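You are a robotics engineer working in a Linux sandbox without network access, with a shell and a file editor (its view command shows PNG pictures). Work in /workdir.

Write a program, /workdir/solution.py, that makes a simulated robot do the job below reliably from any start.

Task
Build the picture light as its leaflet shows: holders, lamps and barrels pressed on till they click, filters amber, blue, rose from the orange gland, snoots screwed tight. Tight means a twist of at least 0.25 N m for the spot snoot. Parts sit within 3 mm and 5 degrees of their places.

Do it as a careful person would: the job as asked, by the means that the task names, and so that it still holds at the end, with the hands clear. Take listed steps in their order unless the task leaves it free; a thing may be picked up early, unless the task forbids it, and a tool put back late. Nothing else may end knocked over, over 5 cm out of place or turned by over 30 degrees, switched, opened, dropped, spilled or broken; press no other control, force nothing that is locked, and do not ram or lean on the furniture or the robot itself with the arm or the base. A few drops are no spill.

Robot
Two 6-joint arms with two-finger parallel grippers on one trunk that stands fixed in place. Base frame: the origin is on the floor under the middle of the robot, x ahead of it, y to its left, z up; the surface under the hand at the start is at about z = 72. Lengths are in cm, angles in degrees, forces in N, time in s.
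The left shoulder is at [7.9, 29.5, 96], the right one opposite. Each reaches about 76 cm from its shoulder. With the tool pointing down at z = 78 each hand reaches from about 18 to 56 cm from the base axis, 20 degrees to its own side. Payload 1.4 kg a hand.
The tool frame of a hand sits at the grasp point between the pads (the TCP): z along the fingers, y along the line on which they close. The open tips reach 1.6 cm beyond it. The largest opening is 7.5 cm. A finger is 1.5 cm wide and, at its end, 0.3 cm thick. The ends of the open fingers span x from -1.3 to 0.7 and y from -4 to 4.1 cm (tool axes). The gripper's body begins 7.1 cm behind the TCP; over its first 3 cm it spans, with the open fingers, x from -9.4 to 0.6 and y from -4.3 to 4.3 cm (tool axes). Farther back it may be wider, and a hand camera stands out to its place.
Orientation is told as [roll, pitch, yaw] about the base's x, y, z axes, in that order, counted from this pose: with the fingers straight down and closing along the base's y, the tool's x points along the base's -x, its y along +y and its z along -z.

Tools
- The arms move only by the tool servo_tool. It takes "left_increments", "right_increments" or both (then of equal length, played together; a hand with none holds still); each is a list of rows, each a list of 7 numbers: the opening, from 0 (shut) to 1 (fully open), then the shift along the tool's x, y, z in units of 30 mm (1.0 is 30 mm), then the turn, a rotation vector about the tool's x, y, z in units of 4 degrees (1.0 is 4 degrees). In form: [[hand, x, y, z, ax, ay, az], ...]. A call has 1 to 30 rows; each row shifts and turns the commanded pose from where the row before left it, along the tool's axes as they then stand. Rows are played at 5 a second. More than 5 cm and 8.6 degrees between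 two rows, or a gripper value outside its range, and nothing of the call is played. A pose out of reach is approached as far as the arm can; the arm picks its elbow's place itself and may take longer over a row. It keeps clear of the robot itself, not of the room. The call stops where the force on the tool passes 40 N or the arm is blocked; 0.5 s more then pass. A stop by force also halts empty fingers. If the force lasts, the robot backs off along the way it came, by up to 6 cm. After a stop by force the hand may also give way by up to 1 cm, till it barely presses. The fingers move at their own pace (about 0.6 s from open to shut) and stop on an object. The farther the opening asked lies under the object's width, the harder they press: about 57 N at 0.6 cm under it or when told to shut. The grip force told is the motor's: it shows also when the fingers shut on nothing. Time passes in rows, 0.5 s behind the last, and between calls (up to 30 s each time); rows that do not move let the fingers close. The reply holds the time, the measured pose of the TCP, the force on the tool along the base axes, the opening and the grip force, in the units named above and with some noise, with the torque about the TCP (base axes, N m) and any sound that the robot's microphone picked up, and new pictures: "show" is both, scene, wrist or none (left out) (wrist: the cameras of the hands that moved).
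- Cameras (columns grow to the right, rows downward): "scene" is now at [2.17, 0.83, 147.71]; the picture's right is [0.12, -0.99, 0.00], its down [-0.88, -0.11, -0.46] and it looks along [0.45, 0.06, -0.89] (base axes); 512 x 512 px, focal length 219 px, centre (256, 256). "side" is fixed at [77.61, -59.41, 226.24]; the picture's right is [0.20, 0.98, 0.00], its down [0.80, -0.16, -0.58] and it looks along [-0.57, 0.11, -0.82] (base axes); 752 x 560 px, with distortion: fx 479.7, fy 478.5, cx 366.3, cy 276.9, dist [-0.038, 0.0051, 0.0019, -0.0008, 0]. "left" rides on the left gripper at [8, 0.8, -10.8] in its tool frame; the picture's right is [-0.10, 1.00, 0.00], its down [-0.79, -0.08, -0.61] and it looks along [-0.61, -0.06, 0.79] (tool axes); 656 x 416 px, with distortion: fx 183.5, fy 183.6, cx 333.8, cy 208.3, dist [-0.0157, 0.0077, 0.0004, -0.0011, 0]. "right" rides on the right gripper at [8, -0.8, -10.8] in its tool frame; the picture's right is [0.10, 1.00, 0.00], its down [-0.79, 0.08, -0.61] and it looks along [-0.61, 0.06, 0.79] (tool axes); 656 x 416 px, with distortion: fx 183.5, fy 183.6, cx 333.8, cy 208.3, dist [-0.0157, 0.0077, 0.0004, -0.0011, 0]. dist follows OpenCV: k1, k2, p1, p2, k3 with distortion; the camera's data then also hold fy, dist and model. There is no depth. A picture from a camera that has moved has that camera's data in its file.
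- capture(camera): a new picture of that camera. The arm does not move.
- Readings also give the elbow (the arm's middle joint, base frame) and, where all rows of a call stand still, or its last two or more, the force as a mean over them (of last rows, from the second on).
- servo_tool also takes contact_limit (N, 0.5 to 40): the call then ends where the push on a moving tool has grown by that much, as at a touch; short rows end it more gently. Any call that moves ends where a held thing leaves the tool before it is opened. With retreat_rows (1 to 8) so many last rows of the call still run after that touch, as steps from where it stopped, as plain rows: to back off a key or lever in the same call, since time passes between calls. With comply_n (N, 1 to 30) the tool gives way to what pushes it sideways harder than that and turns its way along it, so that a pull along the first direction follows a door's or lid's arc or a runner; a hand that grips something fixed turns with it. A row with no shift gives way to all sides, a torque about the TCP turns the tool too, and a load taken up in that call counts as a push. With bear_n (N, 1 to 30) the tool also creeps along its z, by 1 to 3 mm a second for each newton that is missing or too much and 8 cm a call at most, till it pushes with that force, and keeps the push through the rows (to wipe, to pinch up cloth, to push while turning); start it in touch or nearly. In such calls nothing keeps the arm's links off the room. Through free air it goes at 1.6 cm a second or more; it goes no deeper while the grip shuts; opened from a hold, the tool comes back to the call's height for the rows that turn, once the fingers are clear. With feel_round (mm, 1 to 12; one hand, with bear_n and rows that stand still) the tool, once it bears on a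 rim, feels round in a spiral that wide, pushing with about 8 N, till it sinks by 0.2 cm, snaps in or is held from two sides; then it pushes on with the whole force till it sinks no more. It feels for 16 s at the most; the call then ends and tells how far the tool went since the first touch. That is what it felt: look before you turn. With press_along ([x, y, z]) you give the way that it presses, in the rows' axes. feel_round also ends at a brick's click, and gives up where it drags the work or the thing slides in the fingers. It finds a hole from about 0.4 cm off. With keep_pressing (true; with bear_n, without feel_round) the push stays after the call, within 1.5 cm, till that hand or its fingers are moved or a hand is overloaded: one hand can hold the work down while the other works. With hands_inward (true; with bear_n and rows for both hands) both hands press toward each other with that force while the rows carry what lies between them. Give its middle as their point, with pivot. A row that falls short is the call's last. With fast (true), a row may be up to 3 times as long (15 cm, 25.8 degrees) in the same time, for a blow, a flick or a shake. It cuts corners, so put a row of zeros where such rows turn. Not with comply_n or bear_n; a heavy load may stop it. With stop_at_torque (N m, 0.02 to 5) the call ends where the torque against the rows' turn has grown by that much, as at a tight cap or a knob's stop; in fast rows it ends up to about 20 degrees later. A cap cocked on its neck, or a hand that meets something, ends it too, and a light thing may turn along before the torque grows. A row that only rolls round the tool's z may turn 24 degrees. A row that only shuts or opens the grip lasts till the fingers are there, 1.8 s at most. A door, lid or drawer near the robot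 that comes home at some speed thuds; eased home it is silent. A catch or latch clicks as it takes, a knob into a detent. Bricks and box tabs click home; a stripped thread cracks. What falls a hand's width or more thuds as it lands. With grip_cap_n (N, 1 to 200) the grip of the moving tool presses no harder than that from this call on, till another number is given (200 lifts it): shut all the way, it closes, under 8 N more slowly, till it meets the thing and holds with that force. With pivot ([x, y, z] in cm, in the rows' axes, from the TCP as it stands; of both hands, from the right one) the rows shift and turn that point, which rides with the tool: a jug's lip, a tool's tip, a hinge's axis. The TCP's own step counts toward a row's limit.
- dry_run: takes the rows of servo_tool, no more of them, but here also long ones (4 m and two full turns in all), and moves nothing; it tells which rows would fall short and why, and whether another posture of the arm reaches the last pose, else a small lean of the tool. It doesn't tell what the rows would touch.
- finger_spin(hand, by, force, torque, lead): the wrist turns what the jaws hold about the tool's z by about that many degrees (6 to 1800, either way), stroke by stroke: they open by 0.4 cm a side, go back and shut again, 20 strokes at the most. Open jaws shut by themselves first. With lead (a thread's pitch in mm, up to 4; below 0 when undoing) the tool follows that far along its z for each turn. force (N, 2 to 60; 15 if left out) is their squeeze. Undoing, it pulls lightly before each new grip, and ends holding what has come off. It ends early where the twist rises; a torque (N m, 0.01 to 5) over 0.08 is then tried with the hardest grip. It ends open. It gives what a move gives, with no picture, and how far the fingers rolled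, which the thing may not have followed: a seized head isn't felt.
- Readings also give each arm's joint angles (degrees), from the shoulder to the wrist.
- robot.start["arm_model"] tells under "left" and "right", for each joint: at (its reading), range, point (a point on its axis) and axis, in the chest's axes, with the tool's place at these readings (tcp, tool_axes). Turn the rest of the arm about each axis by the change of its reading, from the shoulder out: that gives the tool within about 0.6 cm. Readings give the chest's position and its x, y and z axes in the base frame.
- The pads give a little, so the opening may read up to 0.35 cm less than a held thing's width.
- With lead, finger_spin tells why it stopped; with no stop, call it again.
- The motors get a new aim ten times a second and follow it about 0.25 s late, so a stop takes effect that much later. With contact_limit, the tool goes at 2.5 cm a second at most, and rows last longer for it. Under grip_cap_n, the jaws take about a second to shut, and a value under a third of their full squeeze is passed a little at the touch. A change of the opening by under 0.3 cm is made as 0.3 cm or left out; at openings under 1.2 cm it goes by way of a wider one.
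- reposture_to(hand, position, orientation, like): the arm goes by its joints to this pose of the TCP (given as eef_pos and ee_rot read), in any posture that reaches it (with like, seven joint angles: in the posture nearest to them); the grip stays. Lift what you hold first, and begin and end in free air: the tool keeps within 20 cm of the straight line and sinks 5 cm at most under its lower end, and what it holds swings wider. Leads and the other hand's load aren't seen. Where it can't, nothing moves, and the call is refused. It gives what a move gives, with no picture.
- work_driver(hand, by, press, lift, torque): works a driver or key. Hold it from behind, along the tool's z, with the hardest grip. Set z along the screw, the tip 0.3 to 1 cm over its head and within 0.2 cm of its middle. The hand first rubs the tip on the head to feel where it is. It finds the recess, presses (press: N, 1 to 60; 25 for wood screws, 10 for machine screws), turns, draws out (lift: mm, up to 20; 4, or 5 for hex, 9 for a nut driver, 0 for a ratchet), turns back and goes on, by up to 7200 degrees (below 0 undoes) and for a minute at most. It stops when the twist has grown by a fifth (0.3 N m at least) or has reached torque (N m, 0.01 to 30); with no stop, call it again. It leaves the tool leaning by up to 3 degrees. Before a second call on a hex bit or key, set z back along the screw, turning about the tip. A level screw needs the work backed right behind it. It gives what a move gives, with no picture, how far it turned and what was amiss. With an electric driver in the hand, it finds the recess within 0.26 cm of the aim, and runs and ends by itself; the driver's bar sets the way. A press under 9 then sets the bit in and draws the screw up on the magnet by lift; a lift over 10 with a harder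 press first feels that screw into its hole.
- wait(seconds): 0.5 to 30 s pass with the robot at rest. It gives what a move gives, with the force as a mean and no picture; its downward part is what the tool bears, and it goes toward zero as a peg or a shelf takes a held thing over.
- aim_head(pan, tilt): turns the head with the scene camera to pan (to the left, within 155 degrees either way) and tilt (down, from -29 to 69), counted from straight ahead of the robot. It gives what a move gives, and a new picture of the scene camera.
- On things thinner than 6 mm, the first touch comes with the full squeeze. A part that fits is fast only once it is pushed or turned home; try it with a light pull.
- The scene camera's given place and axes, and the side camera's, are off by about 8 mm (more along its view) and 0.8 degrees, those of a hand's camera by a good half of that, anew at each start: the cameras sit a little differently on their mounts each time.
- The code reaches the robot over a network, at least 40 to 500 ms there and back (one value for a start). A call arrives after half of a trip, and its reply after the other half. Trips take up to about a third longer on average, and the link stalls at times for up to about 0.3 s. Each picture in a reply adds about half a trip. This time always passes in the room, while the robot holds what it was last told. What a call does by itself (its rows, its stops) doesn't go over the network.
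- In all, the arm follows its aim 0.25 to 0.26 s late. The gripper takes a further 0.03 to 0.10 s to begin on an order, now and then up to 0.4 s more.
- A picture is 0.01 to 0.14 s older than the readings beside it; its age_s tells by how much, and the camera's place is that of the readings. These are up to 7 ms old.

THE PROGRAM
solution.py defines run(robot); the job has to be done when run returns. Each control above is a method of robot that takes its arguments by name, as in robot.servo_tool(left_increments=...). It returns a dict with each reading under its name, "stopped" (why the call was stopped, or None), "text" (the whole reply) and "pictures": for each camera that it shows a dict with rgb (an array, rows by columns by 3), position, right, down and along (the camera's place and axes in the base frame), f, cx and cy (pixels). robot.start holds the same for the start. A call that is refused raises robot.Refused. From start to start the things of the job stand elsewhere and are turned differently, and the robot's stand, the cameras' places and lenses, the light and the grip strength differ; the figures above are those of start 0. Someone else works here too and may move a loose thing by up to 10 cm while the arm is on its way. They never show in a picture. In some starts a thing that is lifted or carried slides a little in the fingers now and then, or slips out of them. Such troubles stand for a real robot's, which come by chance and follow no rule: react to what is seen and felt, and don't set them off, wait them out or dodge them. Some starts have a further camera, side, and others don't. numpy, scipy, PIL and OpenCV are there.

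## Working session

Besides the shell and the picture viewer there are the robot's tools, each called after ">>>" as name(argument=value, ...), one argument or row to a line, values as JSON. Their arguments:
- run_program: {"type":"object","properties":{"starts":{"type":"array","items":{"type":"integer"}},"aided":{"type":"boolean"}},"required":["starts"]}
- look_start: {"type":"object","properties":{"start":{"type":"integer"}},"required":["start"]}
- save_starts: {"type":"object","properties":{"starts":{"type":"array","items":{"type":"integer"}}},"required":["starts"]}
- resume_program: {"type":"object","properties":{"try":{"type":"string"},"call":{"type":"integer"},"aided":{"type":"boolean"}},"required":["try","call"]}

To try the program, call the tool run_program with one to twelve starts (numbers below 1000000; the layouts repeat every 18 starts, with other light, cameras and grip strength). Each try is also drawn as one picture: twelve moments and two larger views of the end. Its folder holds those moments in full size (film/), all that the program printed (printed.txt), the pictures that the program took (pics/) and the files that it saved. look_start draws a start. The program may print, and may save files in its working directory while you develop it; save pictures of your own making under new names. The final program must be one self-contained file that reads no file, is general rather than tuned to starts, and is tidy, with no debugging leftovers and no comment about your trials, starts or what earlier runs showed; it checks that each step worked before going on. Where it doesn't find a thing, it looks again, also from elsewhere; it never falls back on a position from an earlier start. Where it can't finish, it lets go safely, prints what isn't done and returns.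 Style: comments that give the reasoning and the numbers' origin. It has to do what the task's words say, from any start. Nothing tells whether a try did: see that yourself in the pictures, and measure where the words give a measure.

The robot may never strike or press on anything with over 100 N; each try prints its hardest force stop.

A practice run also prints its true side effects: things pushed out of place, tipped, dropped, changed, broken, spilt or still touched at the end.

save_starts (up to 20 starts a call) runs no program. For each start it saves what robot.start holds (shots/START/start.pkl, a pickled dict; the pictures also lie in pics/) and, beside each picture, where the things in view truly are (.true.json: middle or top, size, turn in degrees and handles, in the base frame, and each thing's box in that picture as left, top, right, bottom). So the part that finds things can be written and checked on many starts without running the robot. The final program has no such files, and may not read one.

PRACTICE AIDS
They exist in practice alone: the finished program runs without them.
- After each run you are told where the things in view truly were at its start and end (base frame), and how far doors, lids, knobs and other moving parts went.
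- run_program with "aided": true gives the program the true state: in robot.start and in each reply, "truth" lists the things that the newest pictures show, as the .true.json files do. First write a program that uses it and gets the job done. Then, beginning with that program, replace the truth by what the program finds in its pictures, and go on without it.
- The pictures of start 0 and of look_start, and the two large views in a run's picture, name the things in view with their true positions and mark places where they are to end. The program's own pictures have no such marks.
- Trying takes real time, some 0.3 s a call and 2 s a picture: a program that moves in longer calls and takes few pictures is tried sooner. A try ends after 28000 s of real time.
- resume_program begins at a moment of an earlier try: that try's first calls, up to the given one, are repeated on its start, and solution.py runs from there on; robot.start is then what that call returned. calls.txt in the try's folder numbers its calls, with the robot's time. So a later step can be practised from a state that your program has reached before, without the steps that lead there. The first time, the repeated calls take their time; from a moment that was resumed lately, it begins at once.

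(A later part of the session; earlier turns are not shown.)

>>> run_program(
  starts=[72,73,74,75,76,77,78,79,80,81,82,83],
  aided=true,
)

```text
start 72: the program ran to its end; ended at 2701 s after 1152 calls; force stops 0; side effects: none; picture: runs/043_start72/film.png
truly, at the start (base frame, cm): ceiling bar middle [34.9, 5.8, 74.5], turned -89.0 degrees; amber filter middle [19.8, 2.1, 73.9], turned -14.0 degrees; blue filter middle [21.2, -6.7, 73.9], turned 89.0 degrees; rose filter middle [45.9, 1.7, 73.9], turned -91.0 degrees; lamp holder middle [22.2, -23.4, 76.2], turned -104.0 degrees; spot lamp middle [47.1, 29.6, 75.0], turned 62.0 degrees; spot barrel middle [18.5, -14.5, 75.7], turned 82.0 degrees; spot snoot middle [19.5, 43.2, 75.0], turned 11.0 degrees; lamp holder middle [45.6, -9.6, 76.2], turned -64.0 degrees; spot lamp middle [25.7, 22.6, 75.0], turned 7.0 degrees; spot barrel middle [35.8, -20.1, 75.7], turned 172.0 degrees; spot snoot middle [46.1, 18.2, 75.0], turned 43.0 degrees; lamp holder middle [40.8, -38.0, 73.9], turned 178.0 degrees; spot lamp middle [21.7, 16.5, 75.0], turned 169.0 degrees; spot barrel middle [46.1, -23.7, 75.7], turned -113.0 degrees; spot snoot middle [36.0, 36.7, 75.0], turned 105.0 degrees
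truly, at the end (base frame, cm): ceiling bar middle [34.8, 5.9, 74.5], turned -89.0 degrees; amber filter middle [34.5, 16.0, 84.7], turned -54.0 degrees; blue filter middle [34.8, 5.1, 84.7], turned 151.0 degrees; rose filter middle [34.9, -6.0, 84.7], turned -75.0 degrees; lamp holder middle [35.0, -6.0, 77.6], turned -90.0 degrees; spot lamp middle [34.9, -6.0, 81.5], turned -92.0 degrees; spot barrel middle [34.5, 16.0, 82.1], turned 137.0 degrees; spot snoot middle [34.9, -6.0, 85.6], turned 140.0 degrees; lamp holder middle [34.8, 5.0, 77.6], turned -90.0 degrees; spot barrel middle [34.9, -6.0, 82.1], turned -166.0 degrees; spot snoot middle [34.5, 16.0, 85.6], turned 32.0 degrees; lamp holder middle [34.5, 16.0, 77.6], turned 90.0 degrees; spot barrel middle [34.8, 5.0, 82.1], turned -78.0 degrees; spot snoot middle [34.8, 5.0, 85.6], turned 13.0 degrees; lamp board middle [32.9, 4.9, 73.2], turned -89.0 degrees; bag sealer plug middle [17.0, 65.3, 93.8], turned 180.0 degrees

start 73: the program ran to its end; ended at 1768 s after 1121 calls; force stops 0; side effects: none; picture: runs/043_start73/film.png
truly, at the start (base frame, cm): ceiling bar middle [46.3, 7.6, 74.5], turned 95.0 degrees; amber filter middle [37.4, -14.3, 73.9], turned -2.0 degrees; blue filter middle [31.4, -2.6, 73.9], turned 70.0 degrees; rose filter middle [24.3, 5.0, 73.9], turned 133.0 degrees; lamp holder middle [28.7, -24.7, 76.2], turned -20.0 degrees; spot lamp middle [24.2, 20.2, 75.0], turned -142.0 degrees; spot barrel middle [28.7, -12.9, 75.7], turned 116.0 degrees; spot snoot middle [24.5, 37.9, 75.0], turned -171.0 degrees; lamp holder middle [47.2, -25.0, 76.2], turned -117.0 degrees; spot lamp middle [36.9, 25.9, 75.0], turned -144.0 degrees; spot barrel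 middle [48.6, -14.0, 75.7], turned 3.0 degrees; spot snoot middle [38.6, 40.5, 75.0], turned 180.0 degrees; lamp holder middle [46.1, -36.0, 76.2], turned 164.0 degrees; spot lamp middle [30.9, 45.7, 73.3], turned -180.0 degrees; spot barrel middle [35.9, 7.1, 75.7], turned 119.0 degrees; spot snoot middle [51.2, 40.7, 75.0], turned -45.0 degrees
truly, at the end (base frame, cm): ceiling bar middle [46.3, 7.6, 74.5], turned 95.0 degrees; amber filter middle [47.3, -2.5, 84.7], turned -43.0 degrees; blue filter middle [46.2, 8.6, 84.7], turned 106.0 degrees; rose filter middle [45.4, 19.4, 85.1], turned 178.0 degrees; lamp holder middle [45.2, 19.5, 77.6], turned 96.0 degrees; spot lamp middle [45.2, 19.5, 81.4], turned -84.0 degrees; spot barrel middle [46.3, 8.5, 82.1], turned 164.0 degrees; spot snoot middle [24.5, 37.9, 75.0], turned -171.0 degrees; lamp holder middle [46.2, 8.5, 77.6], turned -85.0 degrees; spot lamp middle [46.2, 8.5, 81.4], turned -84.0 degrees; spot barrel middle [47.3, -2.5, 82.1], turned 24.0 degrees; spot snoot middle [38.6, 40.5, 75.0], turned 180.0 degrees; lamp holder middle [47.3, -2.5, 77.6], turned -85.0 degrees; spot lamp middle [47.3, -2.5, 81.4], turned 96.0 degrees; spot barrel middle [45.2, 19.5, 82.1], turned 177.0 degrees; spot snoot middle [51.2, 40.7, 75.0], turned -45.0 degrees

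start 74: the program ran to its end; ended at 2024 s after 1076 calls; force stops 0; side effects: none; picture: runs/043_start74/film.png
truly, at the start (base frame, cm): ceiling bar middle [49.2, -1.8, 74.5], turned -92.0 degrees; amber filter middle [39.7, -5.0, 73.9], turned -83.0 degrees; blue filter middle [34.6, -14.9, 73.9], turned 1.0 degrees; rose filter middle [40.6, 8.2, 73.9], turned 99.0 degrees; lamp holder middle [36.6, -44.4, 74.4], turned 134.0 degrees; spot lamp middle [59.4, 14.1, 75.0], turned -118.0 degrees; spot barrel middle [32.8, -23.3, 75.7], turned 161.0 degrees; spot snoot middle [35.1, 35.5, 75.0], turned 80.0 degrees; lamp holder middle [46.0, -45.7, 73.9], turned 178.0 degrees; spot lamp middle [38.7, 15.2, 75.0], turned -124.0 degrees; spot barrel middle [46.0, -28.1, 75.7], turned -92.0 degrees; spot snoot middle [46.4, 31.4, 75.0], turned 168.0 degrees; lamp holder middle [60.8, -18.1, 76.2], turned -19.0 degrees; spot lamp middle [60.9, 1.3, 75.0], turned 122.0 degrees; spot barrel middle [58.4, -29.2, 75.7], turned -121.0 degrees; spot snoot middle [54.9, 33.8, 75.0], turned 169.0 degrees
truly, at the end (base frame, cm): ceiling bar middle [49.2, -1.8, 74.5], turned -92.0 degrees; amber filter middle [49.4, 8.3, 84.7], turned -38.0 degrees; blue filter middle [49.1, -2.7, 84.7], turned -14.0 degrees; rose filter middle [48.7, -13.8, 85.1], turned 145.0 degrees; lamp holder middle [49.5, 8.3, 77.6], turned -92.0 degrees; spot lamp middle [49.5, 8.3, 81.4], turned -92.0 degrees; spot barrel middle [49.5, 8.3, 82.1], turned -165.0 degrees; spot snoot middle [35.1, 35.5, 75.0], turned 80.0 degrees; lamp holder middle [49.2, -2.7, 77.6], turned -92.0 degrees; spot lamp middle [49.2, -2.7, 81.4], turned -92.0 degrees; spot barrel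 middle [48.9, -13.7, 82.1], turned -77.0 degrees; spot snoot middle [46.4, 31.4, 75.0], turned 168.0 degrees; lamp holder middle [48.9, -13.7, 77.6], turned -92.0 degrees; spot lamp middle [48.9, -13.7, 81.4], turned 88.0 degrees; spot barrel middle [49.2, -2.7, 82.1], turned -93.0 degrees; spot snoot middle [54.9, 33.8, 75.0], turned 169.0 degrees

start 75: the program ran to its end; ended at 1778 s after 1039 calls; force stops 0; side effects: none; picture: runs/043_start75/film.png
truly, at the start (base frame, cm): ceiling bar middle [50.0, 1.0, 74.5], turned -91.0 degrees; amber filter middle [37.9, -1.8, 73.9], turned 17.0 degrees; blue filter middle [60.7, -14.2, 73.9], turned 167.0 degrees; rose filter middle [39.8, 16.3, 73.9], turned -142.0 degrees; lamp holder middle [39.0, -18.2, 76.2], turned -12.0 degrees; spot lamp middle [51.0, 21.5, 74.5], turned 21.0 degrees; spot barrel middle [37.1, 5.4, 75.7], turned -11.0 degrees; spot snoot middle [37.8, 37.1, 75.0], turned -169.0 degrees; lamp holder middle [42.1, -26.9, 75.1], turned 6.0 degrees; spot lamp middle [32.5, 13.2, 75.0], turned 18.0 degrees; spot barrel middle [46.2, -21.0, 75.7], turned 88.0 degrees; spot snoot middle [50.4, 41.4, 74.6], turned 87.0 degrees; lamp holder middle [60.8, -44.9, 74.6], turned -84.0 degrees; spot lamp middle [62.8, 14.5, 75.0], turned -168.0 degrees; spot barrel middle [54.6, -24.9, 75.7], turned -118.0 degrees; spot snoot middle [59.1, 35.1, 75.0], turned -66.0 degrees
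truly, at the end (base frame, cm): ceiling bar middle [50.0, 1.0, 74.5], turned -91.0 degrees; amber filter middle [50.1, 11.2, 84.7], turned 57.0 degrees; blue filter middle [49.9, 0.0, 84.7], turned -169.0 degrees; rose filter middle [49.5, -11.1, 85.1], turned -164.0 degrees; lamp holder middle [49.8, -10.9, 77.6], turned 88.0 degrees; spot lamp middle [50.0, 0.0, 81.4], turned 90.0 degrees; spot barrel middle [50.1, 11.1, 82.1], turned 17.0 degrees; spot snoot middle [37.8, 37.1, 75.0], turned -169.0 degrees; lamp holder middle [50.1, 11.1, 77.6], turned -91.0 degrees; spot lamp middle [49.8, -10.9, 81.4], turned -93.0 degrees; spot barrel middle [49.8, -10.9, 82.1], turned 63.0 degrees; spot snoot middle [50.4, 41.5, 74.6], turned 87.0 degrees; lamp holder middle [50.0, 0.0, 77.6], turned -91.0 degrees; spot lamp middle [50.1, 11.1, 81.4], turned -90.0 degrees; spot barrel middle [49.9, 0.0, 82.1], turned -96.0 degrees; spot snoot middle [59.1, 35.1, 75.0], turned -66.0 degrees

start 76: the program ran to its end; ended at 2550 s after 1256 calls; force stops 0; side effects: none; picture: runs/043_start76/film.png
truly, at the start (base frame, cm): ceiling bar middle [45.2, 6.3, 74.5], turned -89.0 degrees; amber filter middle [56.2, 19.9, 73.9], turned -113.0 degrees; blue filter middle [32.2, -12.3, 73.9], turned 166.0 degrees; rose filter middle [31.8, 3.0, 73.9], turned 58.0 degrees; lamp holder middle [33.8, -29.3, 76.3], turned -89.0 degrees; spot lamp middle [30.9, 24.3, 75.0], turned -36.0 degrees; spot barrel middle [29.3, -22.0, 75.7], turned 117.0 degrees; spot snoot middle [28.5, 45.9, 74.6], turned -27.0 degrees; lamp holder middle [48.1, -21.3, 76.2], turned 113.0 degrees; spot lamp middle [55.8, 7.8, 75.0], turned 34.0 degrees; spot barrel middle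 [57.2, -19.4, 75.7], turned 38.0 degrees; spot snoot middle [42.1, 39.9, 75.0], turned -179.0 degrees; lamp holder middle [40.8, -19.3, 76.2], turned 88.0 degrees; spot lamp middle [41.2, 26.9, 74.5], turned -170.0 degrees; spot barrel middle [54.6, -11.1, 75.7], turned 48.0 degrees; spot snoot middle [53.4, 42.1, 75.0], turned -24.0 degrees
truly, at the end (base frame, cm): ceiling bar middle [45.2, 6.4, 74.5], turned -89.0 degrees; amber filter middle [45.1, 16.5, 84.7], turned -119.0 degrees; blue filter middle [45.1, 5.5, 84.7], turned -173.0 degrees; rose filter middle [45.3, -5.5, 84.7], turned -7.0 degrees; lamp holder middle [45.0, 16.5, 77.6], turned -90.0 degrees; spot lamp middle [45.0, 16.5, 81.4], turned -92.0 degrees; spot barrel middle [45.0, 16.5, 82.1], turned 161.0 degrees; spot snoot middle [45.4, -5.5, 85.6], turned 67.0 degrees; lamp holder middle [45.4, -5.5, 77.6], turned 91.0 degrees; spot lamp middle [45.4, -5.5, 81.4], turned -90.0 degrees; spot barrel middle [45.4, -5.5, 82.1], turned 61.0 degrees; spot snoot middle [45.1, 5.5, 85.6], turned 95.0 degrees; lamp holder middle [45.2, 5.5, 77.6], turned 90.0 degrees; spot barrel middle [45.1, 5.5, 82.1], turned 74.0 degrees; spot snoot middle [45.0, 16.5, 85.6], turned -54.0 degrees; bag sealer plug middle [27.0, 65.3, 93.8], turned 180.0 degrees

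start 77: the program ran to its end; ended at 2041 s after 839 calls; force stops 0; side effects: none; picture: runs/043_start77/film.png
truly, at the start (base frame, cm): ceiling bar middle [43.7, 0.4, 74.5], turned -93.0 degrees; amber filter middle [33.0, 4.7, 73.9], turned 34.0 degrees; blue filter middle [35.4, 14.9, 73.9], turned 102.0 degrees; rose filter middle [31.7, -16.8, 73.9], turned -95.0 degrees; lamp holder middle [32.0, -3.4, 76.2], turned 66.0 degrees; spot lamp middle [48.9, 33.4, 75.0], turned 76.0 degrees; spot barrel middle [38.6, -24.1, 75.7], turned -7.0 degrees; spot snoot middle [41.2, 40.7, 74.7], turned -128.0 degrees; lamp holder middle [39.4, -34.9, 76.3], turned -93.0 degrees; spot lamp middle [56.6, 21.0, 75.0], turned 28.0 degrees; spot barrel middle [28.9, -45.3, 74.4], turned -3.0 degrees; spot snoot middle [56.0, 34.6, 75.0], turned 166.0 degrees; lamp holder middle [55.0, -17.9, 76.2], turned 66.0 degrees; spot lamp middle [34.8, 21.3, 75.0], turned 95.0 degrees; spot barrel middle [51.4, -30.0, 75.7], turned -159.0 degrees; spot snoot middle [54.5, 9.9, 75.0], turned 149.0 degrees
truly, at the end (base frame, cm): ceiling bar middle [43.6, 0.4, 74.5], turned -93.0 degrees; amber filter middle [44.2, 10.5, 84.7], turned 43.0 degrees; blue filter middle [43.6, -0.5, 84.7], turned 71.0 degrees; rose filter middle [42.9, -11.5, 84.7], turned -126.0 degrees; lamp holder middle [44.1, 10.5, 77.6], turned 86.0 degrees; spot lamp middle [44.1, 10.5, 81.4], turned 86.0 degrees; spot barrel middle [43.6, -0.5, 82.1], turned 19.0 degrees; spot snoot middle [43.0, -11.5, 85.6], turned 89.0 degrees; lamp holder middle [43.0, -11.5, 77.6], turned -94.0 degrees; spot barrel middle [44.1, 10.5, 82.1], turned 98.0 degrees; spot snoot middle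 [43.6, -0.5, 85.6], turned 117.0 degrees; lamp holder middle [43.6, -0.5, 77.6], turned 86.0 degrees; spot barrel middle [43.0, -11.5, 82.1], turned -130.0 degrees; spot snoot middle [44.1, 10.5, 85.6], turned 164.0 degrees; bag sealer cord middle [31.4, 63.7, 86.4]; pastel box middle [29.0, -52.3, 73.1], turned -2.0 degrees

start 78: the program ran to its end; ended at 1696 s after 898 calls; force stops 0; side effects: light lamp0 is still touched; picture: runs/043_start78/film.png
truly, at the start (base frame, cm): ceiling bar middle [52.4, 0.3, 74.5], turned -90.0 degrees; amber filter middle [61.6, 0.6, 73.9], turned 171.0 degrees; blue filter middle [38.4, 10.0, 73.9], turned -108.0 degrees; rose filter middle [39.2, 29.8, 73.9], turned 13.0 degrees; lamp holder middle [40.4, -35.1, 76.3], turned -90.0 degrees; spot lamp middle [45.3, 19.2, 75.0], turned -11.0 degrees; spot barrel middle [40.4, -22.0, 75.7], turned 150.0 degrees; spot snoot middle [40.4, 40.2, 74.8], turned 71.0 degrees; lamp holder middle [49.4, -44.0, 73.9], turned -172.0 degrees; spot lamp middle [40.5, -0.7, 75.0], turned 15.0 degrees; spot barrel middle [49.9, -26.1, 75.7], turned -90.0 degrees; spot snoot middle [50.0, 33.9, 75.0], turned 180.0 degrees; lamp holder middle [65.5, -42.7, 74.3], turned -131.0 degrees; spot lamp middle [64.4, 18.2, 75.0], turned 33.0 degrees; spot barrel middle [37.4, -13.8, 75.7], turned 104.0 degrees; spot snoot middle [60.6, 36.0, 75.0], turned -140.0 degrees
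truly, at the end (base frame, cm): ceiling bar middle [52.5, 0.2, 74.5], turned -90.0 degrees; amber filter middle [39.6, 17.4, 73.9], turned -147.0 degrees; blue filter middle [38.5, 10.0, 73.9], turned -108.0 degrees; rose filter middle [39.2, 29.7, 73.9], turned 13.0 degrees; lamp holder middle [52.5, -11.7, 77.6], turned -89.0 degrees; spot lamp middle [22.9, -30.8, 69.4], turned -23.0 degrees; spot barrel middle [40.4, -22.0, 75.7], turned 150.0 degrees; spot snoot middle [40.4, 40.4, 74.7], turned 71.0 degrees; lamp holder middle [52.5, -0.7, 77.6], turned -91.0 degrees; spot lamp middle [52.5, -11.7, 81.4], turned -90.0 degrees; spot barrel middle [49.9, -26.1, 75.7], turned -90.0 degrees; spot snoot middle [50.0, 33.9, 75.0], turned 180.0 degrees; lamp holder middle [52.6, 10.4, 77.6], turned -90.0 degrees; spot lamp middle [52.6, 10.4, 81.4], turned 89.0 degrees; spot barrel middle [37.4, -13.8, 75.7], turned 104.0 degrees; spot snoot middle [60.6, 36.0, 75.0], turned -140.0 degrees

start 79: the program ran to its end; ended at 2183 s after 1123 calls; force stops 0; side effects: none; picture: runs/043_start79/film.png
truly, at the start (base frame, cm): ceiling bar middle [51.0, 5.9, 74.5], turned -90.0 degrees; amber filter middle [52.2, -20.2, 73.9], turned 117.0 degrees; blue filter middle [61.0, -12.8, 73.9], turned 77.0 degrees; rose filter middle [34.4, 5.8, 73.9], turned -33.0 degrees; lamp holder middle [43.5, -38.3, 73.9], turned -7.0 degrees; spot lamp middle [42.5, -1.5, 75.0], turned 112.0 degrees; spot barrel middle [41.2, -15.2, 75.7], turned 28.0 degrees; spot snoot middle [34.7, 24.1, 75.0], turned -101.0 degrees; lamp holder middle [39.9, -23.4, 76.2], turned -20.0 degrees; spot lamp middle [63.2, 29.1, 75.0], turned -93.0 degrees; spot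 barrel middle [58.6, 3.0, 75.7], turned -88.0 degrees; spot snoot middle [44.0, 43.8, 75.0], turned -109.0 degrees; lamp holder middle [64.7, -38.9, 73.9], turned -97.0 degrees; spot lamp middle [42.0, 23.7, 75.0], turned -57.0 degrees; spot barrel middle [63.3, -22.5, 75.7], turned 78.0 degrees; spot snoot middle [62.3, 37.7, 75.0], turned -176.0 degrees
truly, at the end (base frame, cm): ceiling bar middle [50.9, 5.8, 74.5], turned -90.0 degrees; amber filter middle [50.9, 15.9, 84.7], turned 174.0 degrees; blue filter middle [50.8, 4.9, 84.7], turned 97.0 degrees; rose filter middle [50.7, -6.0, 84.7], turned -58.0 degrees; lamp holder middle [50.9, 4.9, 77.6], turned 89.0 degrees; spot barrel middle [50.9, 4.9, 82.1], turned 43.0 degrees; spot snoot middle [50.7, -6.1, 85.6], turned -139.0 degrees; lamp holder middle [50.8, -6.1, 77.6], turned -91.0 degrees; spot lamp middle [50.9, 15.9, 81.4], turned -91.0 degrees; spot barrel middle [50.9, 15.9, 82.1], turned -107.0 degrees; spot snoot middle [50.9, 4.9, 85.6], turned -164.0 degrees; lamp holder middle [50.9, 15.9, 77.6], turned 89.0 degrees; spot lamp middle [50.9, 4.9, 81.4], turned -88.0 degrees; spot barrel middle [50.8, -6.1, 82.1], turned 94.0 degrees; spot snoot middle [50.9, 15.9, 85.6], turned 144.0 degrees; bag sealer plug middle [32.0, 65.3, 93.8], turned 180.0 degrees

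start 80: the program ran to its end; ended at 831 s after 370 calls; force stops 0; side effects: light lamp2 is still touched; picture: runs/043_start80/film.png
truly, at the start (base frame, cm): ceiling bar middle [36.0, 10.9, 74.5], turned -90.0 degrees; amber filter middle [19.8, 14.0, 73.9], turned -179.0 degrees; blue filter middle [35.3, -11.9, 73.9], turned 178.0 degrees; rose filter middle [44.6, 21.8, 73.9], turned -157.0 degrees; lamp holder middle [19.8, -7.2, 76.2], turned 106.0 degrees; spot lamp middle [20.9, 24.0, 75.0], turned 12.0 degrees; spot barrel middle [45.1, 7.4, 75.7], turned 151.0 degrees; spot snoot middle [20.5, 47.1, 75.0], turned 131.0 degrees; lamp holder middle [45.0, -15.5, 76.2], turned -110.0 degrees; spot lamp middle [33.5, 36.0, 75.1], turned -90.0 degrees; spot barrel middle [42.6, -31.8, 75.2], turned 82.0 degrees; spot snoot middle [32.4, 51.3, 74.6], turned -31.0 degrees; lamp holder middle [48.6, -24.2, 76.2], turned 180.0 degrees; spot lamp middle [28.1, 31.6, 74.5], turned -175.0 degrees; spot barrel middle [44.0, -2.9, 75.7], turned -100.0 degrees; spot snoot middle [47.4, 43.3, 75.0], turned 128.0 degrees
truly, at the end (base frame, cm): ceiling bar middle [36.0, 10.9, 74.5], turned -90.0 degrees; amber filter middle [19.8, 14.0, 73.9], turned -179.0 degrees; blue filter middle [35.3, -11.9, 73.9], turned 178.0 degrees; rose filter middle [44.6, 21.8, 73.9], turned -157.0 degrees; lamp holder middle [36.0, 21.0, 77.6], turned 89.0 degrees; spot lamp middle [36.0, 21.0, 81.4], turned -89.0 degrees; spot barrel middle [45.1, 7.4, 75.7], turned 151.0 degrees; spot snoot middle [20.5, 47.1, 75.0], turned 131.0 degrees; lamp holder middle [36.0, -1.0, 77.6], turned -90.0 degrees; spot lamp middle [36.0, 10.0, 81.4], turned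 -92.0 degrees; spot barrel middle [42.6, -31.8, 75.2], turned 82.0 degrees; spot snoot middle [32.4, 51.4, 74.6], turned -31.0 degrees; lamp holder middle [36.0, 10.0, 77.6], turned -91.0 degrees; spot lamp middle [37.7, 1.9, 90.3], turned -19.0 degrees; spot barrel middle [44.0, -2.9, 75.7], turned -100.0 degrees; spot snoot middle [47.4, 43.3, 75.0], turned 128.0 degrees
solution.py:1509: RuntimeWarning: Mean of empty slice.
  inwards = normals * np.sign(np.sum(normals * (pixels.mean(0) - pixels), 1))[:, None]
  ret = um.true_divide(

start 81: the program ran to its end; ended at 1835 s after 910 calls; force stops 0; side effects: light lamp2 is still touched; picture: runs/043_start81/film.png
truly, at the start (base frame, cm): ceiling bar middle [54.6, 1.8, 74.5], turned -92.0 degrees; amber filter middle [39.5, -14.9, 73.9], turned -96.0 degrees; blue filter middle [65.9, -14.3, 73.9], turned -70.0 degrees; rose filter middle [39.7, 9.6, 73.9], turned 74.0 degrees; lamp holder middle [38.3, -47.5, 75.0], turned -92.0 degrees; spot lamp middle [44.0, 23.6, 75.0], turned -17.0 degrees; spot barrel middle [39.7, -26.3, 75.7], turned -97.0 degrees; spot snoot middle [42.3, 37.4, 75.0], turned -132.0 degrees; lamp holder middle [58.5, -21.6, 76.2], turned -178.0 degrees; spot lamp middle [37.8, 23.5, 75.0], turned -18.0 degrees; spot barrel middle [43.6, -6.7, 75.7], turned 28.0 degrees; spot snoot middle [56.6, 36.6, 75.0], turned 124.0 degrees; lamp holder middle [49.0, -20.1, 76.2], turned -176.0 degrees; spot lamp middle [62.6, 12.8, 75.0], turned -164.0 degrees; spot barrel middle [63.8, 1.5, 75.7], turned -52.0 degrees; spot snoot middle [64.8, 19.9, 75.0], turned -12.0 degrees
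truly, at the end (base frame, cm): ceiling bar middle [54.7, 1.8, 74.5], turned -92.0 degrees; amber filter middle [39.5, -14.9, 73.9], turned -96.0 degrees; blue filter middle [66.0, -14.3, 73.9], turned -70.0 degrees; rose filter middle [39.7, 9.6, 73.9], turned 74.0 degrees; lamp holder middle [54.7, 0.9, 77.6], turned 87.0 degrees; spot lamp middle [55.0, 11.9, 81.4], turned -92.0 degrees; spot barrel middle [39.8, -26.3, 75.7], turned -97.0 degrees; spot snoot middle [42.3, 37.4, 75.0], turned -132.0 degrees; lamp holder middle [55.0, 11.9, 77.6], turned -92.0 degrees; spot lamp middle [54.3, -10.1, 81.4], turned -91.0 degrees; spot barrel middle [43.6, -6.7, 75.7], turned 28.0 degrees; spot snoot middle [56.6, 36.6, 75.0], turned 124.0 degrees; lamp holder middle [54.3, -10.1, 77.6], turned 89.0 degrees; spot lamp middle [37.0, 3.3, 91.4], turned -165.0 degrees; spot barrel middle [46.2, 8.9, 75.7], turned -57.0 degrees; spot snoot middle [64.9, 19.9, 75.0], turned -12.0 degrees
solution.py:1509: RuntimeWarning: Mean of empty slice.
  inwards = normals * np.sign(np.sum(normals * (pixels.mean(0) - pixels), 1))[:, None]
  ret = um.true_divide(

start 82: the program ran to its end; ended at 1943 s after 972 calls; force stops 0; side effects: light barrel0 is still touched; picture: runs/043_start82/film.png
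truly, at the start (base frame, cm): ceiling bar middle [39.5, 7.9, 74.5], turned -90.0 degrees; amber filter middle [23.0, 6.9, 73.9], turned 177.0 degrees; blue filter middle [47.5, 18.7, 73.9], turned -180.0 degrees; rose filter middle [29.9, 2.5, 73.9], turned 20.0 degrees; lamp holder middle [25.0, -11.2, 76.2], turned -117.0 degrees; spot lamp middle [28.7, 23.9, 75.0], turned 149.0 degrees; spot barrel middle [51.1, -14.8, 75.7], turned 175.0 degrees; spot snoot middle [23.3, 41.5, 75.0], turned 145.0 degrees; lamp holder middle [41.2, -36.4, 73.9], turned -153.0 degrees; spot lamp middle [20.3, 32.7, 73.9], turned -180.0 degrees; spot barrel middle [52.2, -34.3, 75.2], turned 104.0 degrees; spot snoot middle [38.4, 44.4, 75.0], turned -76.0 degrees; lamp holder middle [46.7, -19.8, 75.1], turned -23.0 degrees; spot lamp middle [50.0, 24.9, 75.0], turned 95.0 degrees; spot barrel middle [47.8, 4.8, 75.7], turned -158.0 degrees; spot snoot middle [46.2, 41.6, 75.0], turned -180.0 degrees
truly, at the end (base frame, cm): ceiling bar middle [39.5, 8.0, 74.5], turned -89.0 degrees; amber filter middle [23.0, 6.9, 73.9], turned 177.0 degrees; blue filter middle [47.5, 18.7, 73.9], turned -180.0 degrees; rose filter middle [29.9, 2.6, 73.9], turned 20.0 degrees; lamp holder middle [39.7, -4.0, 77.8], turned -89.0 degrees; spot lamp middle [39.8, -4.1, 81.6], turned -88.0 degrees; spot barrel middle [43.1, -15.8, 76.3], turned -167.0 degrees; spot snoot middle [23.3, 41.5, 75.0], turned 145.0 degrees; lamp holder middle [39.4, 18.1, 77.6], turned -89.0 degrees; spot lamp middle [39.6, 7.0, 81.5], turned -91.0 degrees; spot barrel middle [61.8, -40.2, 74.5], turned 107.0 degrees; spot snoot middle [38.4, 44.4, 75.0], turned -76.0 degrees; lamp holder middle [39.6, 7.0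, 77.6], turned -90.0 degrees; spot lamp middle [39.4, 18.1, 81.4], turned 93.0 degrees; spot barrel middle [47.8, 4.8, 75.7], turned -158.0 degrees; spot snoot middle [46.2, 41.6, 75.0], turned -180.0 degrees

start 83: the program ran to its end; ended at 2013 s after 927 calls; force stops 0; side effects: none; picture: runs/043_start83/film.png
truly, at the start (base frame, cm): ceiling bar middle [43.9, -2.3, 74.5], turned -88.0 degrees; amber filter middle [32.4, -8.0, 73.9], turned -178.0 degrees; blue filter middle [29.7, -16.3, 73.9], turned -144.0 degrees; rose filter middle [31.7, 14.5, 73.9], turned 29.0 degrees; lamp holder middle [37.2, -45.3, 73.9], turned -8.0 degrees; spot lamp middle [31.3, 6.4, 75.0], turned 43.0 degrees; spot barrel middle [28.4, -29.4, 75.7], turned 45.0 degrees; spot snoot middle [30.5, 32.6, 75.0], turned -179.0 degrees; lamp holder middle [53.3, -23.8, 76.2], turned 130.0 degrees; spot lamp middle [40.6, 19.4, 75.0], turned 120.0 degrees; spot barrel middle [43.1, -24.3, 75.7], turned -160.0 degrees; spot snoot middle [40.0, 32.7, 75.0], turned -179.0 degrees; lamp holder middle [50.7, -36.1, 76.3], turned -89.0 degrees; spot lamp middle [52.5, 12.3, 75.0], turned -106.0 degrees; spot barrel middle [54.9, -8.3, 75.7], turned 50.0 degrees; spot snoot middle [52.7, 19.5, 75.0], turned 11.0 degrees
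truly, at the end (base frame, cm): ceiling bar middle [43.9, -2.3, 74.5], turned -88.0 degrees; amber filter middle [43.6, 7.8, 84.7], turned -151.0 degrees; blue filter middle [43.9, -3.2, 84.7], turned 177.0 degrees; rose filter middle [44.3, -14.2, 84.7], turned -135.0 degrees; lamp holder middle [43.6, 7.8, 77.6], turned 91.0 degrees; spot barrel middle [43.9, -3.2, 82.1], turned 17.0 degrees; spot snoot middle [44.3, -14.2, 85.6], turned -68.0 degrees; lamp holder middle [43.9, -3.2, 77.6], turned 91.0 degrees; spot barrel middle [44.2, -14.2, 82.1], turned 29.0 degrees; spot snoot middle [43.9, -3.2, 85.6], turned 130.0 degrees; lamp holder middle [44.2, -14.2, 77.6], turned -90.0 degrees; spot lamp middle [43.9, -3.2, 81.4], turned -86.0 degrees; spot barrel middle [43.6, 7.8, 82.1], turned 19.0 degrees; spot snoot middle [43.6, 7.8, 85.6], turned 6.0 degrees; pastel box middle [29.0, -52.3, 73.1], turned -2.0 degrees; fern stamp middle [40.0, -52.3, 73.2], turned -94.0 degrees
```

```bash
cd /workdir; cat dev/sum.sh; ls runs | tail -15; wc -l dev/src/*
```

```text
#!/bin/bash
# sum.sh RUN : one line per start
for d in /workdir/runs/$1_start*; do n=${d##*start}; echo "== $n L$((n%18)) $(grep -o 'CHECKPOINT n[0-9]*' $d/out.txt | tail -1) pecks $(grep -c '] peck' $d/out.txt) fetch $(grep -c FETCH $d/out.txt) $(tail -1 $d/out.txt)"; grep -h "RESULT\|TROUBLE\|GAVE\|ALL DONE\|Error\|Refused\|File \|heard: [^s]" $d/out.txt | cut -c1-${2:-150} | head -${3:-14}; done
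042_start65
042_start67
042_start69
043_start72
043_start73
043_start74
043_start75
043_start76
043_start77
043_start78
043_start79
043_start80
043_start81
043_start82
043_start83
    13 dev/src/00_head.py
   148 dev/src/10_kin.py
   137 dev/src/20_solids.py
    49 dev/src/25_shapes.py
    40 dev/src/27_hand.py
   158 dev/src/30_view.py
    63 dev/src/32_fit.py
    62 dev/src/40_arm.py
   174 dev/src/45_motion.py
   104 dev/src/48_travel.py
   134 dev/src/50_calib.py
    75 dev/src/55_bench.py
   253 dev/src/60_plan.py
   236 dev/src/70_handling.py
   286 dev/src/75_mount.py
   112 dev/src/77_screw.py
    54 dev/src/80_survey.py
   295 dev/src/82_find.py
   246 dev/src/90_main.py
  2639 total
```

```bash
cd /workdir; dev/sum.sh 043 200 6
```

```text
== 72 L0 CHECKPOINT n14 pecks 13 fetch 29 [1152 2700s] real 5383 cpu 357
[91 171s] RESULT holder t68 e0.3 dt-0 MISSING []
[191 417s] TROUBLE the fingers did not close on the lamp as planned
[317 705s] TROUBLE the hand is held up on its way
[325 729s] TROUBLE the hand is held up on its way
[682 1476s] TROUBLE the fingers did not close on the rose as planned
[722 1566s] TROUBLE the hand is held up on its way
== 73 L1 CHECKPOINT n11 pecks 39 fetch 13 [1121 1768s] real 3122 cpu 370
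[89 138s] RESULT lamp t68 e0.4 dt0 MISSING []
[268 480s] TROUBLE the lamp is not where it was
[499 875s] TROUBLE the amber does not find its socket
[655 1115s] TROUBLE the rose does not lie as it should on its barrel
[711 1181s] TROUBLE no rose was found
[768 1269s] TROUBLE no rose was found
== 74 L2 CHECKPOINT n11 pecks 20 fetch 16 [1076 2024s] real 3422 cpu 516
[100 174s] RESULT holder t68 e0.3 dt-0 | holder t84 e0.4 dt-1 MISSING []
[132 268s] TROUBLE stopped in row 6 (right hand): the held thing left the tool; the commanded pose is now the measured one
[311 692s] TROUBLE the hand is held up on its way
[580 1195s] TROUBLE the fingers did not close on the rose as planned
[627 1279s] TROUBLE the rose does not lie as it should on its barrel
[692 1378s] TROUBLE no rose was found
== 75 L3 CHECKPOINT n11 pecks 20 fetch 16 [1039 1778s] real 3211 cpu 536
[133 287s] RESULT holder t68 e0.2 dt-1 | snoot t19 e0.1 dt2 | lamp t68 e0.1 dt0 | holder t92 e0.3 dt0 MISSING []
[598 1179s] TROUBLE a straight way leaves the arm's reach
[607 1191s] TROUBLE the rose does not lie as it should on its barrel
[671 1276s] TROUBLE no rose was found
[727 1355s] TROUBLE no rose was found
[782 1431s] TROUBLE no rose was found
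== 76 L4 CHECKPOINT n15 pecks 25 fetch 20 [1256 2550s] real 6148 cpu 413
[162 278s] RESULT snoot t19 e0.2 dt-3 | lamp t68 e0.0 dt-0 MISSING ['lamp']
[357 637s] TROUBLE the lamp is not where it was
[492 869s] TROUBLE the lamp is not where it was
[732 1280s] TROUBLE a straight way leaves the arm's reach
[738 1301s] TROUBLE something lies under the rose
[744 1313s] TROUBLE something lies under the rose
== 77 L5 CHECKPOINT n15 pecks 17 fetch 18 [839 2041s] real 4397 cpu 223
[100 200s] RESULT snoot t22 e0.1 dt-2 | barrel t90 e0.1 dt0 MISSING []
[474 1019s] TROUBLE the blue is not where it was
[839 2041s] ALL DONE
== 78 L6 CHECKPOINT n5 pecks 64 fetch 12 [898 1696s] real 3698 cpu 343
[122 243s] RESULT snoot t24 e0.1 dt1 | holder t68 e0.3 dt-0 | holder t83 e0.1 dt2 MISSING []
[445 862s] TROUBLE the lamp does not find its socket
[496 953s] TROUBLE the lamp is not where it was
[680 1306s] TROUBLE the lamp does not find its socket
[788 1496s] TROUBLE the lamp does not find its socket
[867 1650s] TROUBLE a pose was out of reach
== 79 L7 CHECKPOINT n15 pecks 60 fetch 19 [1123 2183s] real 5268 cpu 263
[100 158s] RESULT holder t68 e0.1 dt0 | holder t68 e0.2 dt0 MISSING []
[631 1099s] TROUBLE the blue does not find its socket
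[722 1246s] TROUBLE the blue does not find its socket
[1123 2183s] ALL DONE
== 80 L8 CHECKPOINT n5 pecks 7 fetch 11 [370 831s] real 1896 cpu 210
[111 220s] RESULT barrel t21 e0.2 dt-1 | snoot t19 e0.1 dt0 | lamp t68 e0.1 dt-0 MISSING []
[318 686s] TROUBLE the hand is held up on its way
[326 711s] TROUBLE the hand is held up on its way
[354 791s] TROUBLE the hand is held up on its way
  File "solution.py", line 2688, in run
  File "solution.py", line 2771, in main
== 81 L9 CHECKPOINT n5 pecks 76 fetch 12 [910 1834s] real 3858 cpu 258
[91 166s] RESULT holder t180 e0.2 dt-0 MISSING []
[126 256s] TROUBLE the holder is not where it was
[349 677s] TROUBLE the holder does not find its socket
[666 1345s] TROUBLE the lamp does not find its socket
[776 1568s] TROUBLE the lamp does not find its socket
[904 1820s] TROUBLE the lamp does not find its socket
== 82 L10 CHECKPOINT n6 pecks 65 fetch 14 [972 1943s] real 4062 cpu 427
[120 240s] RESULT holder t68 e0.3 dt-1 | barrel t20 e0.4 dt-3 | holder t68 e0.4 dt0 | lamp t97 e0.4 dt-0 MISSING []
[283 581s] TROUBLE the lamp is not where it was
[363 744s] TROUBLE the lamp is not where it was
[389 807s] TROUBLE the hand is held up on its way
[500 1032s] TROUBLE the lamp is not where it was
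[634 1292s] TROUBLE the lamp does not find its socket
== 83 L11 CHECKPOINT n15 pecks 20 fetch 18 [927 2012s] real 4341 cpu 244
[91 160s] RESULT holder t68 e0.4 dt-0 MISSING []
[462 909s] TROUBLE the fingers did not close on the amber as planned
[927 2012s] ALL DONE
```

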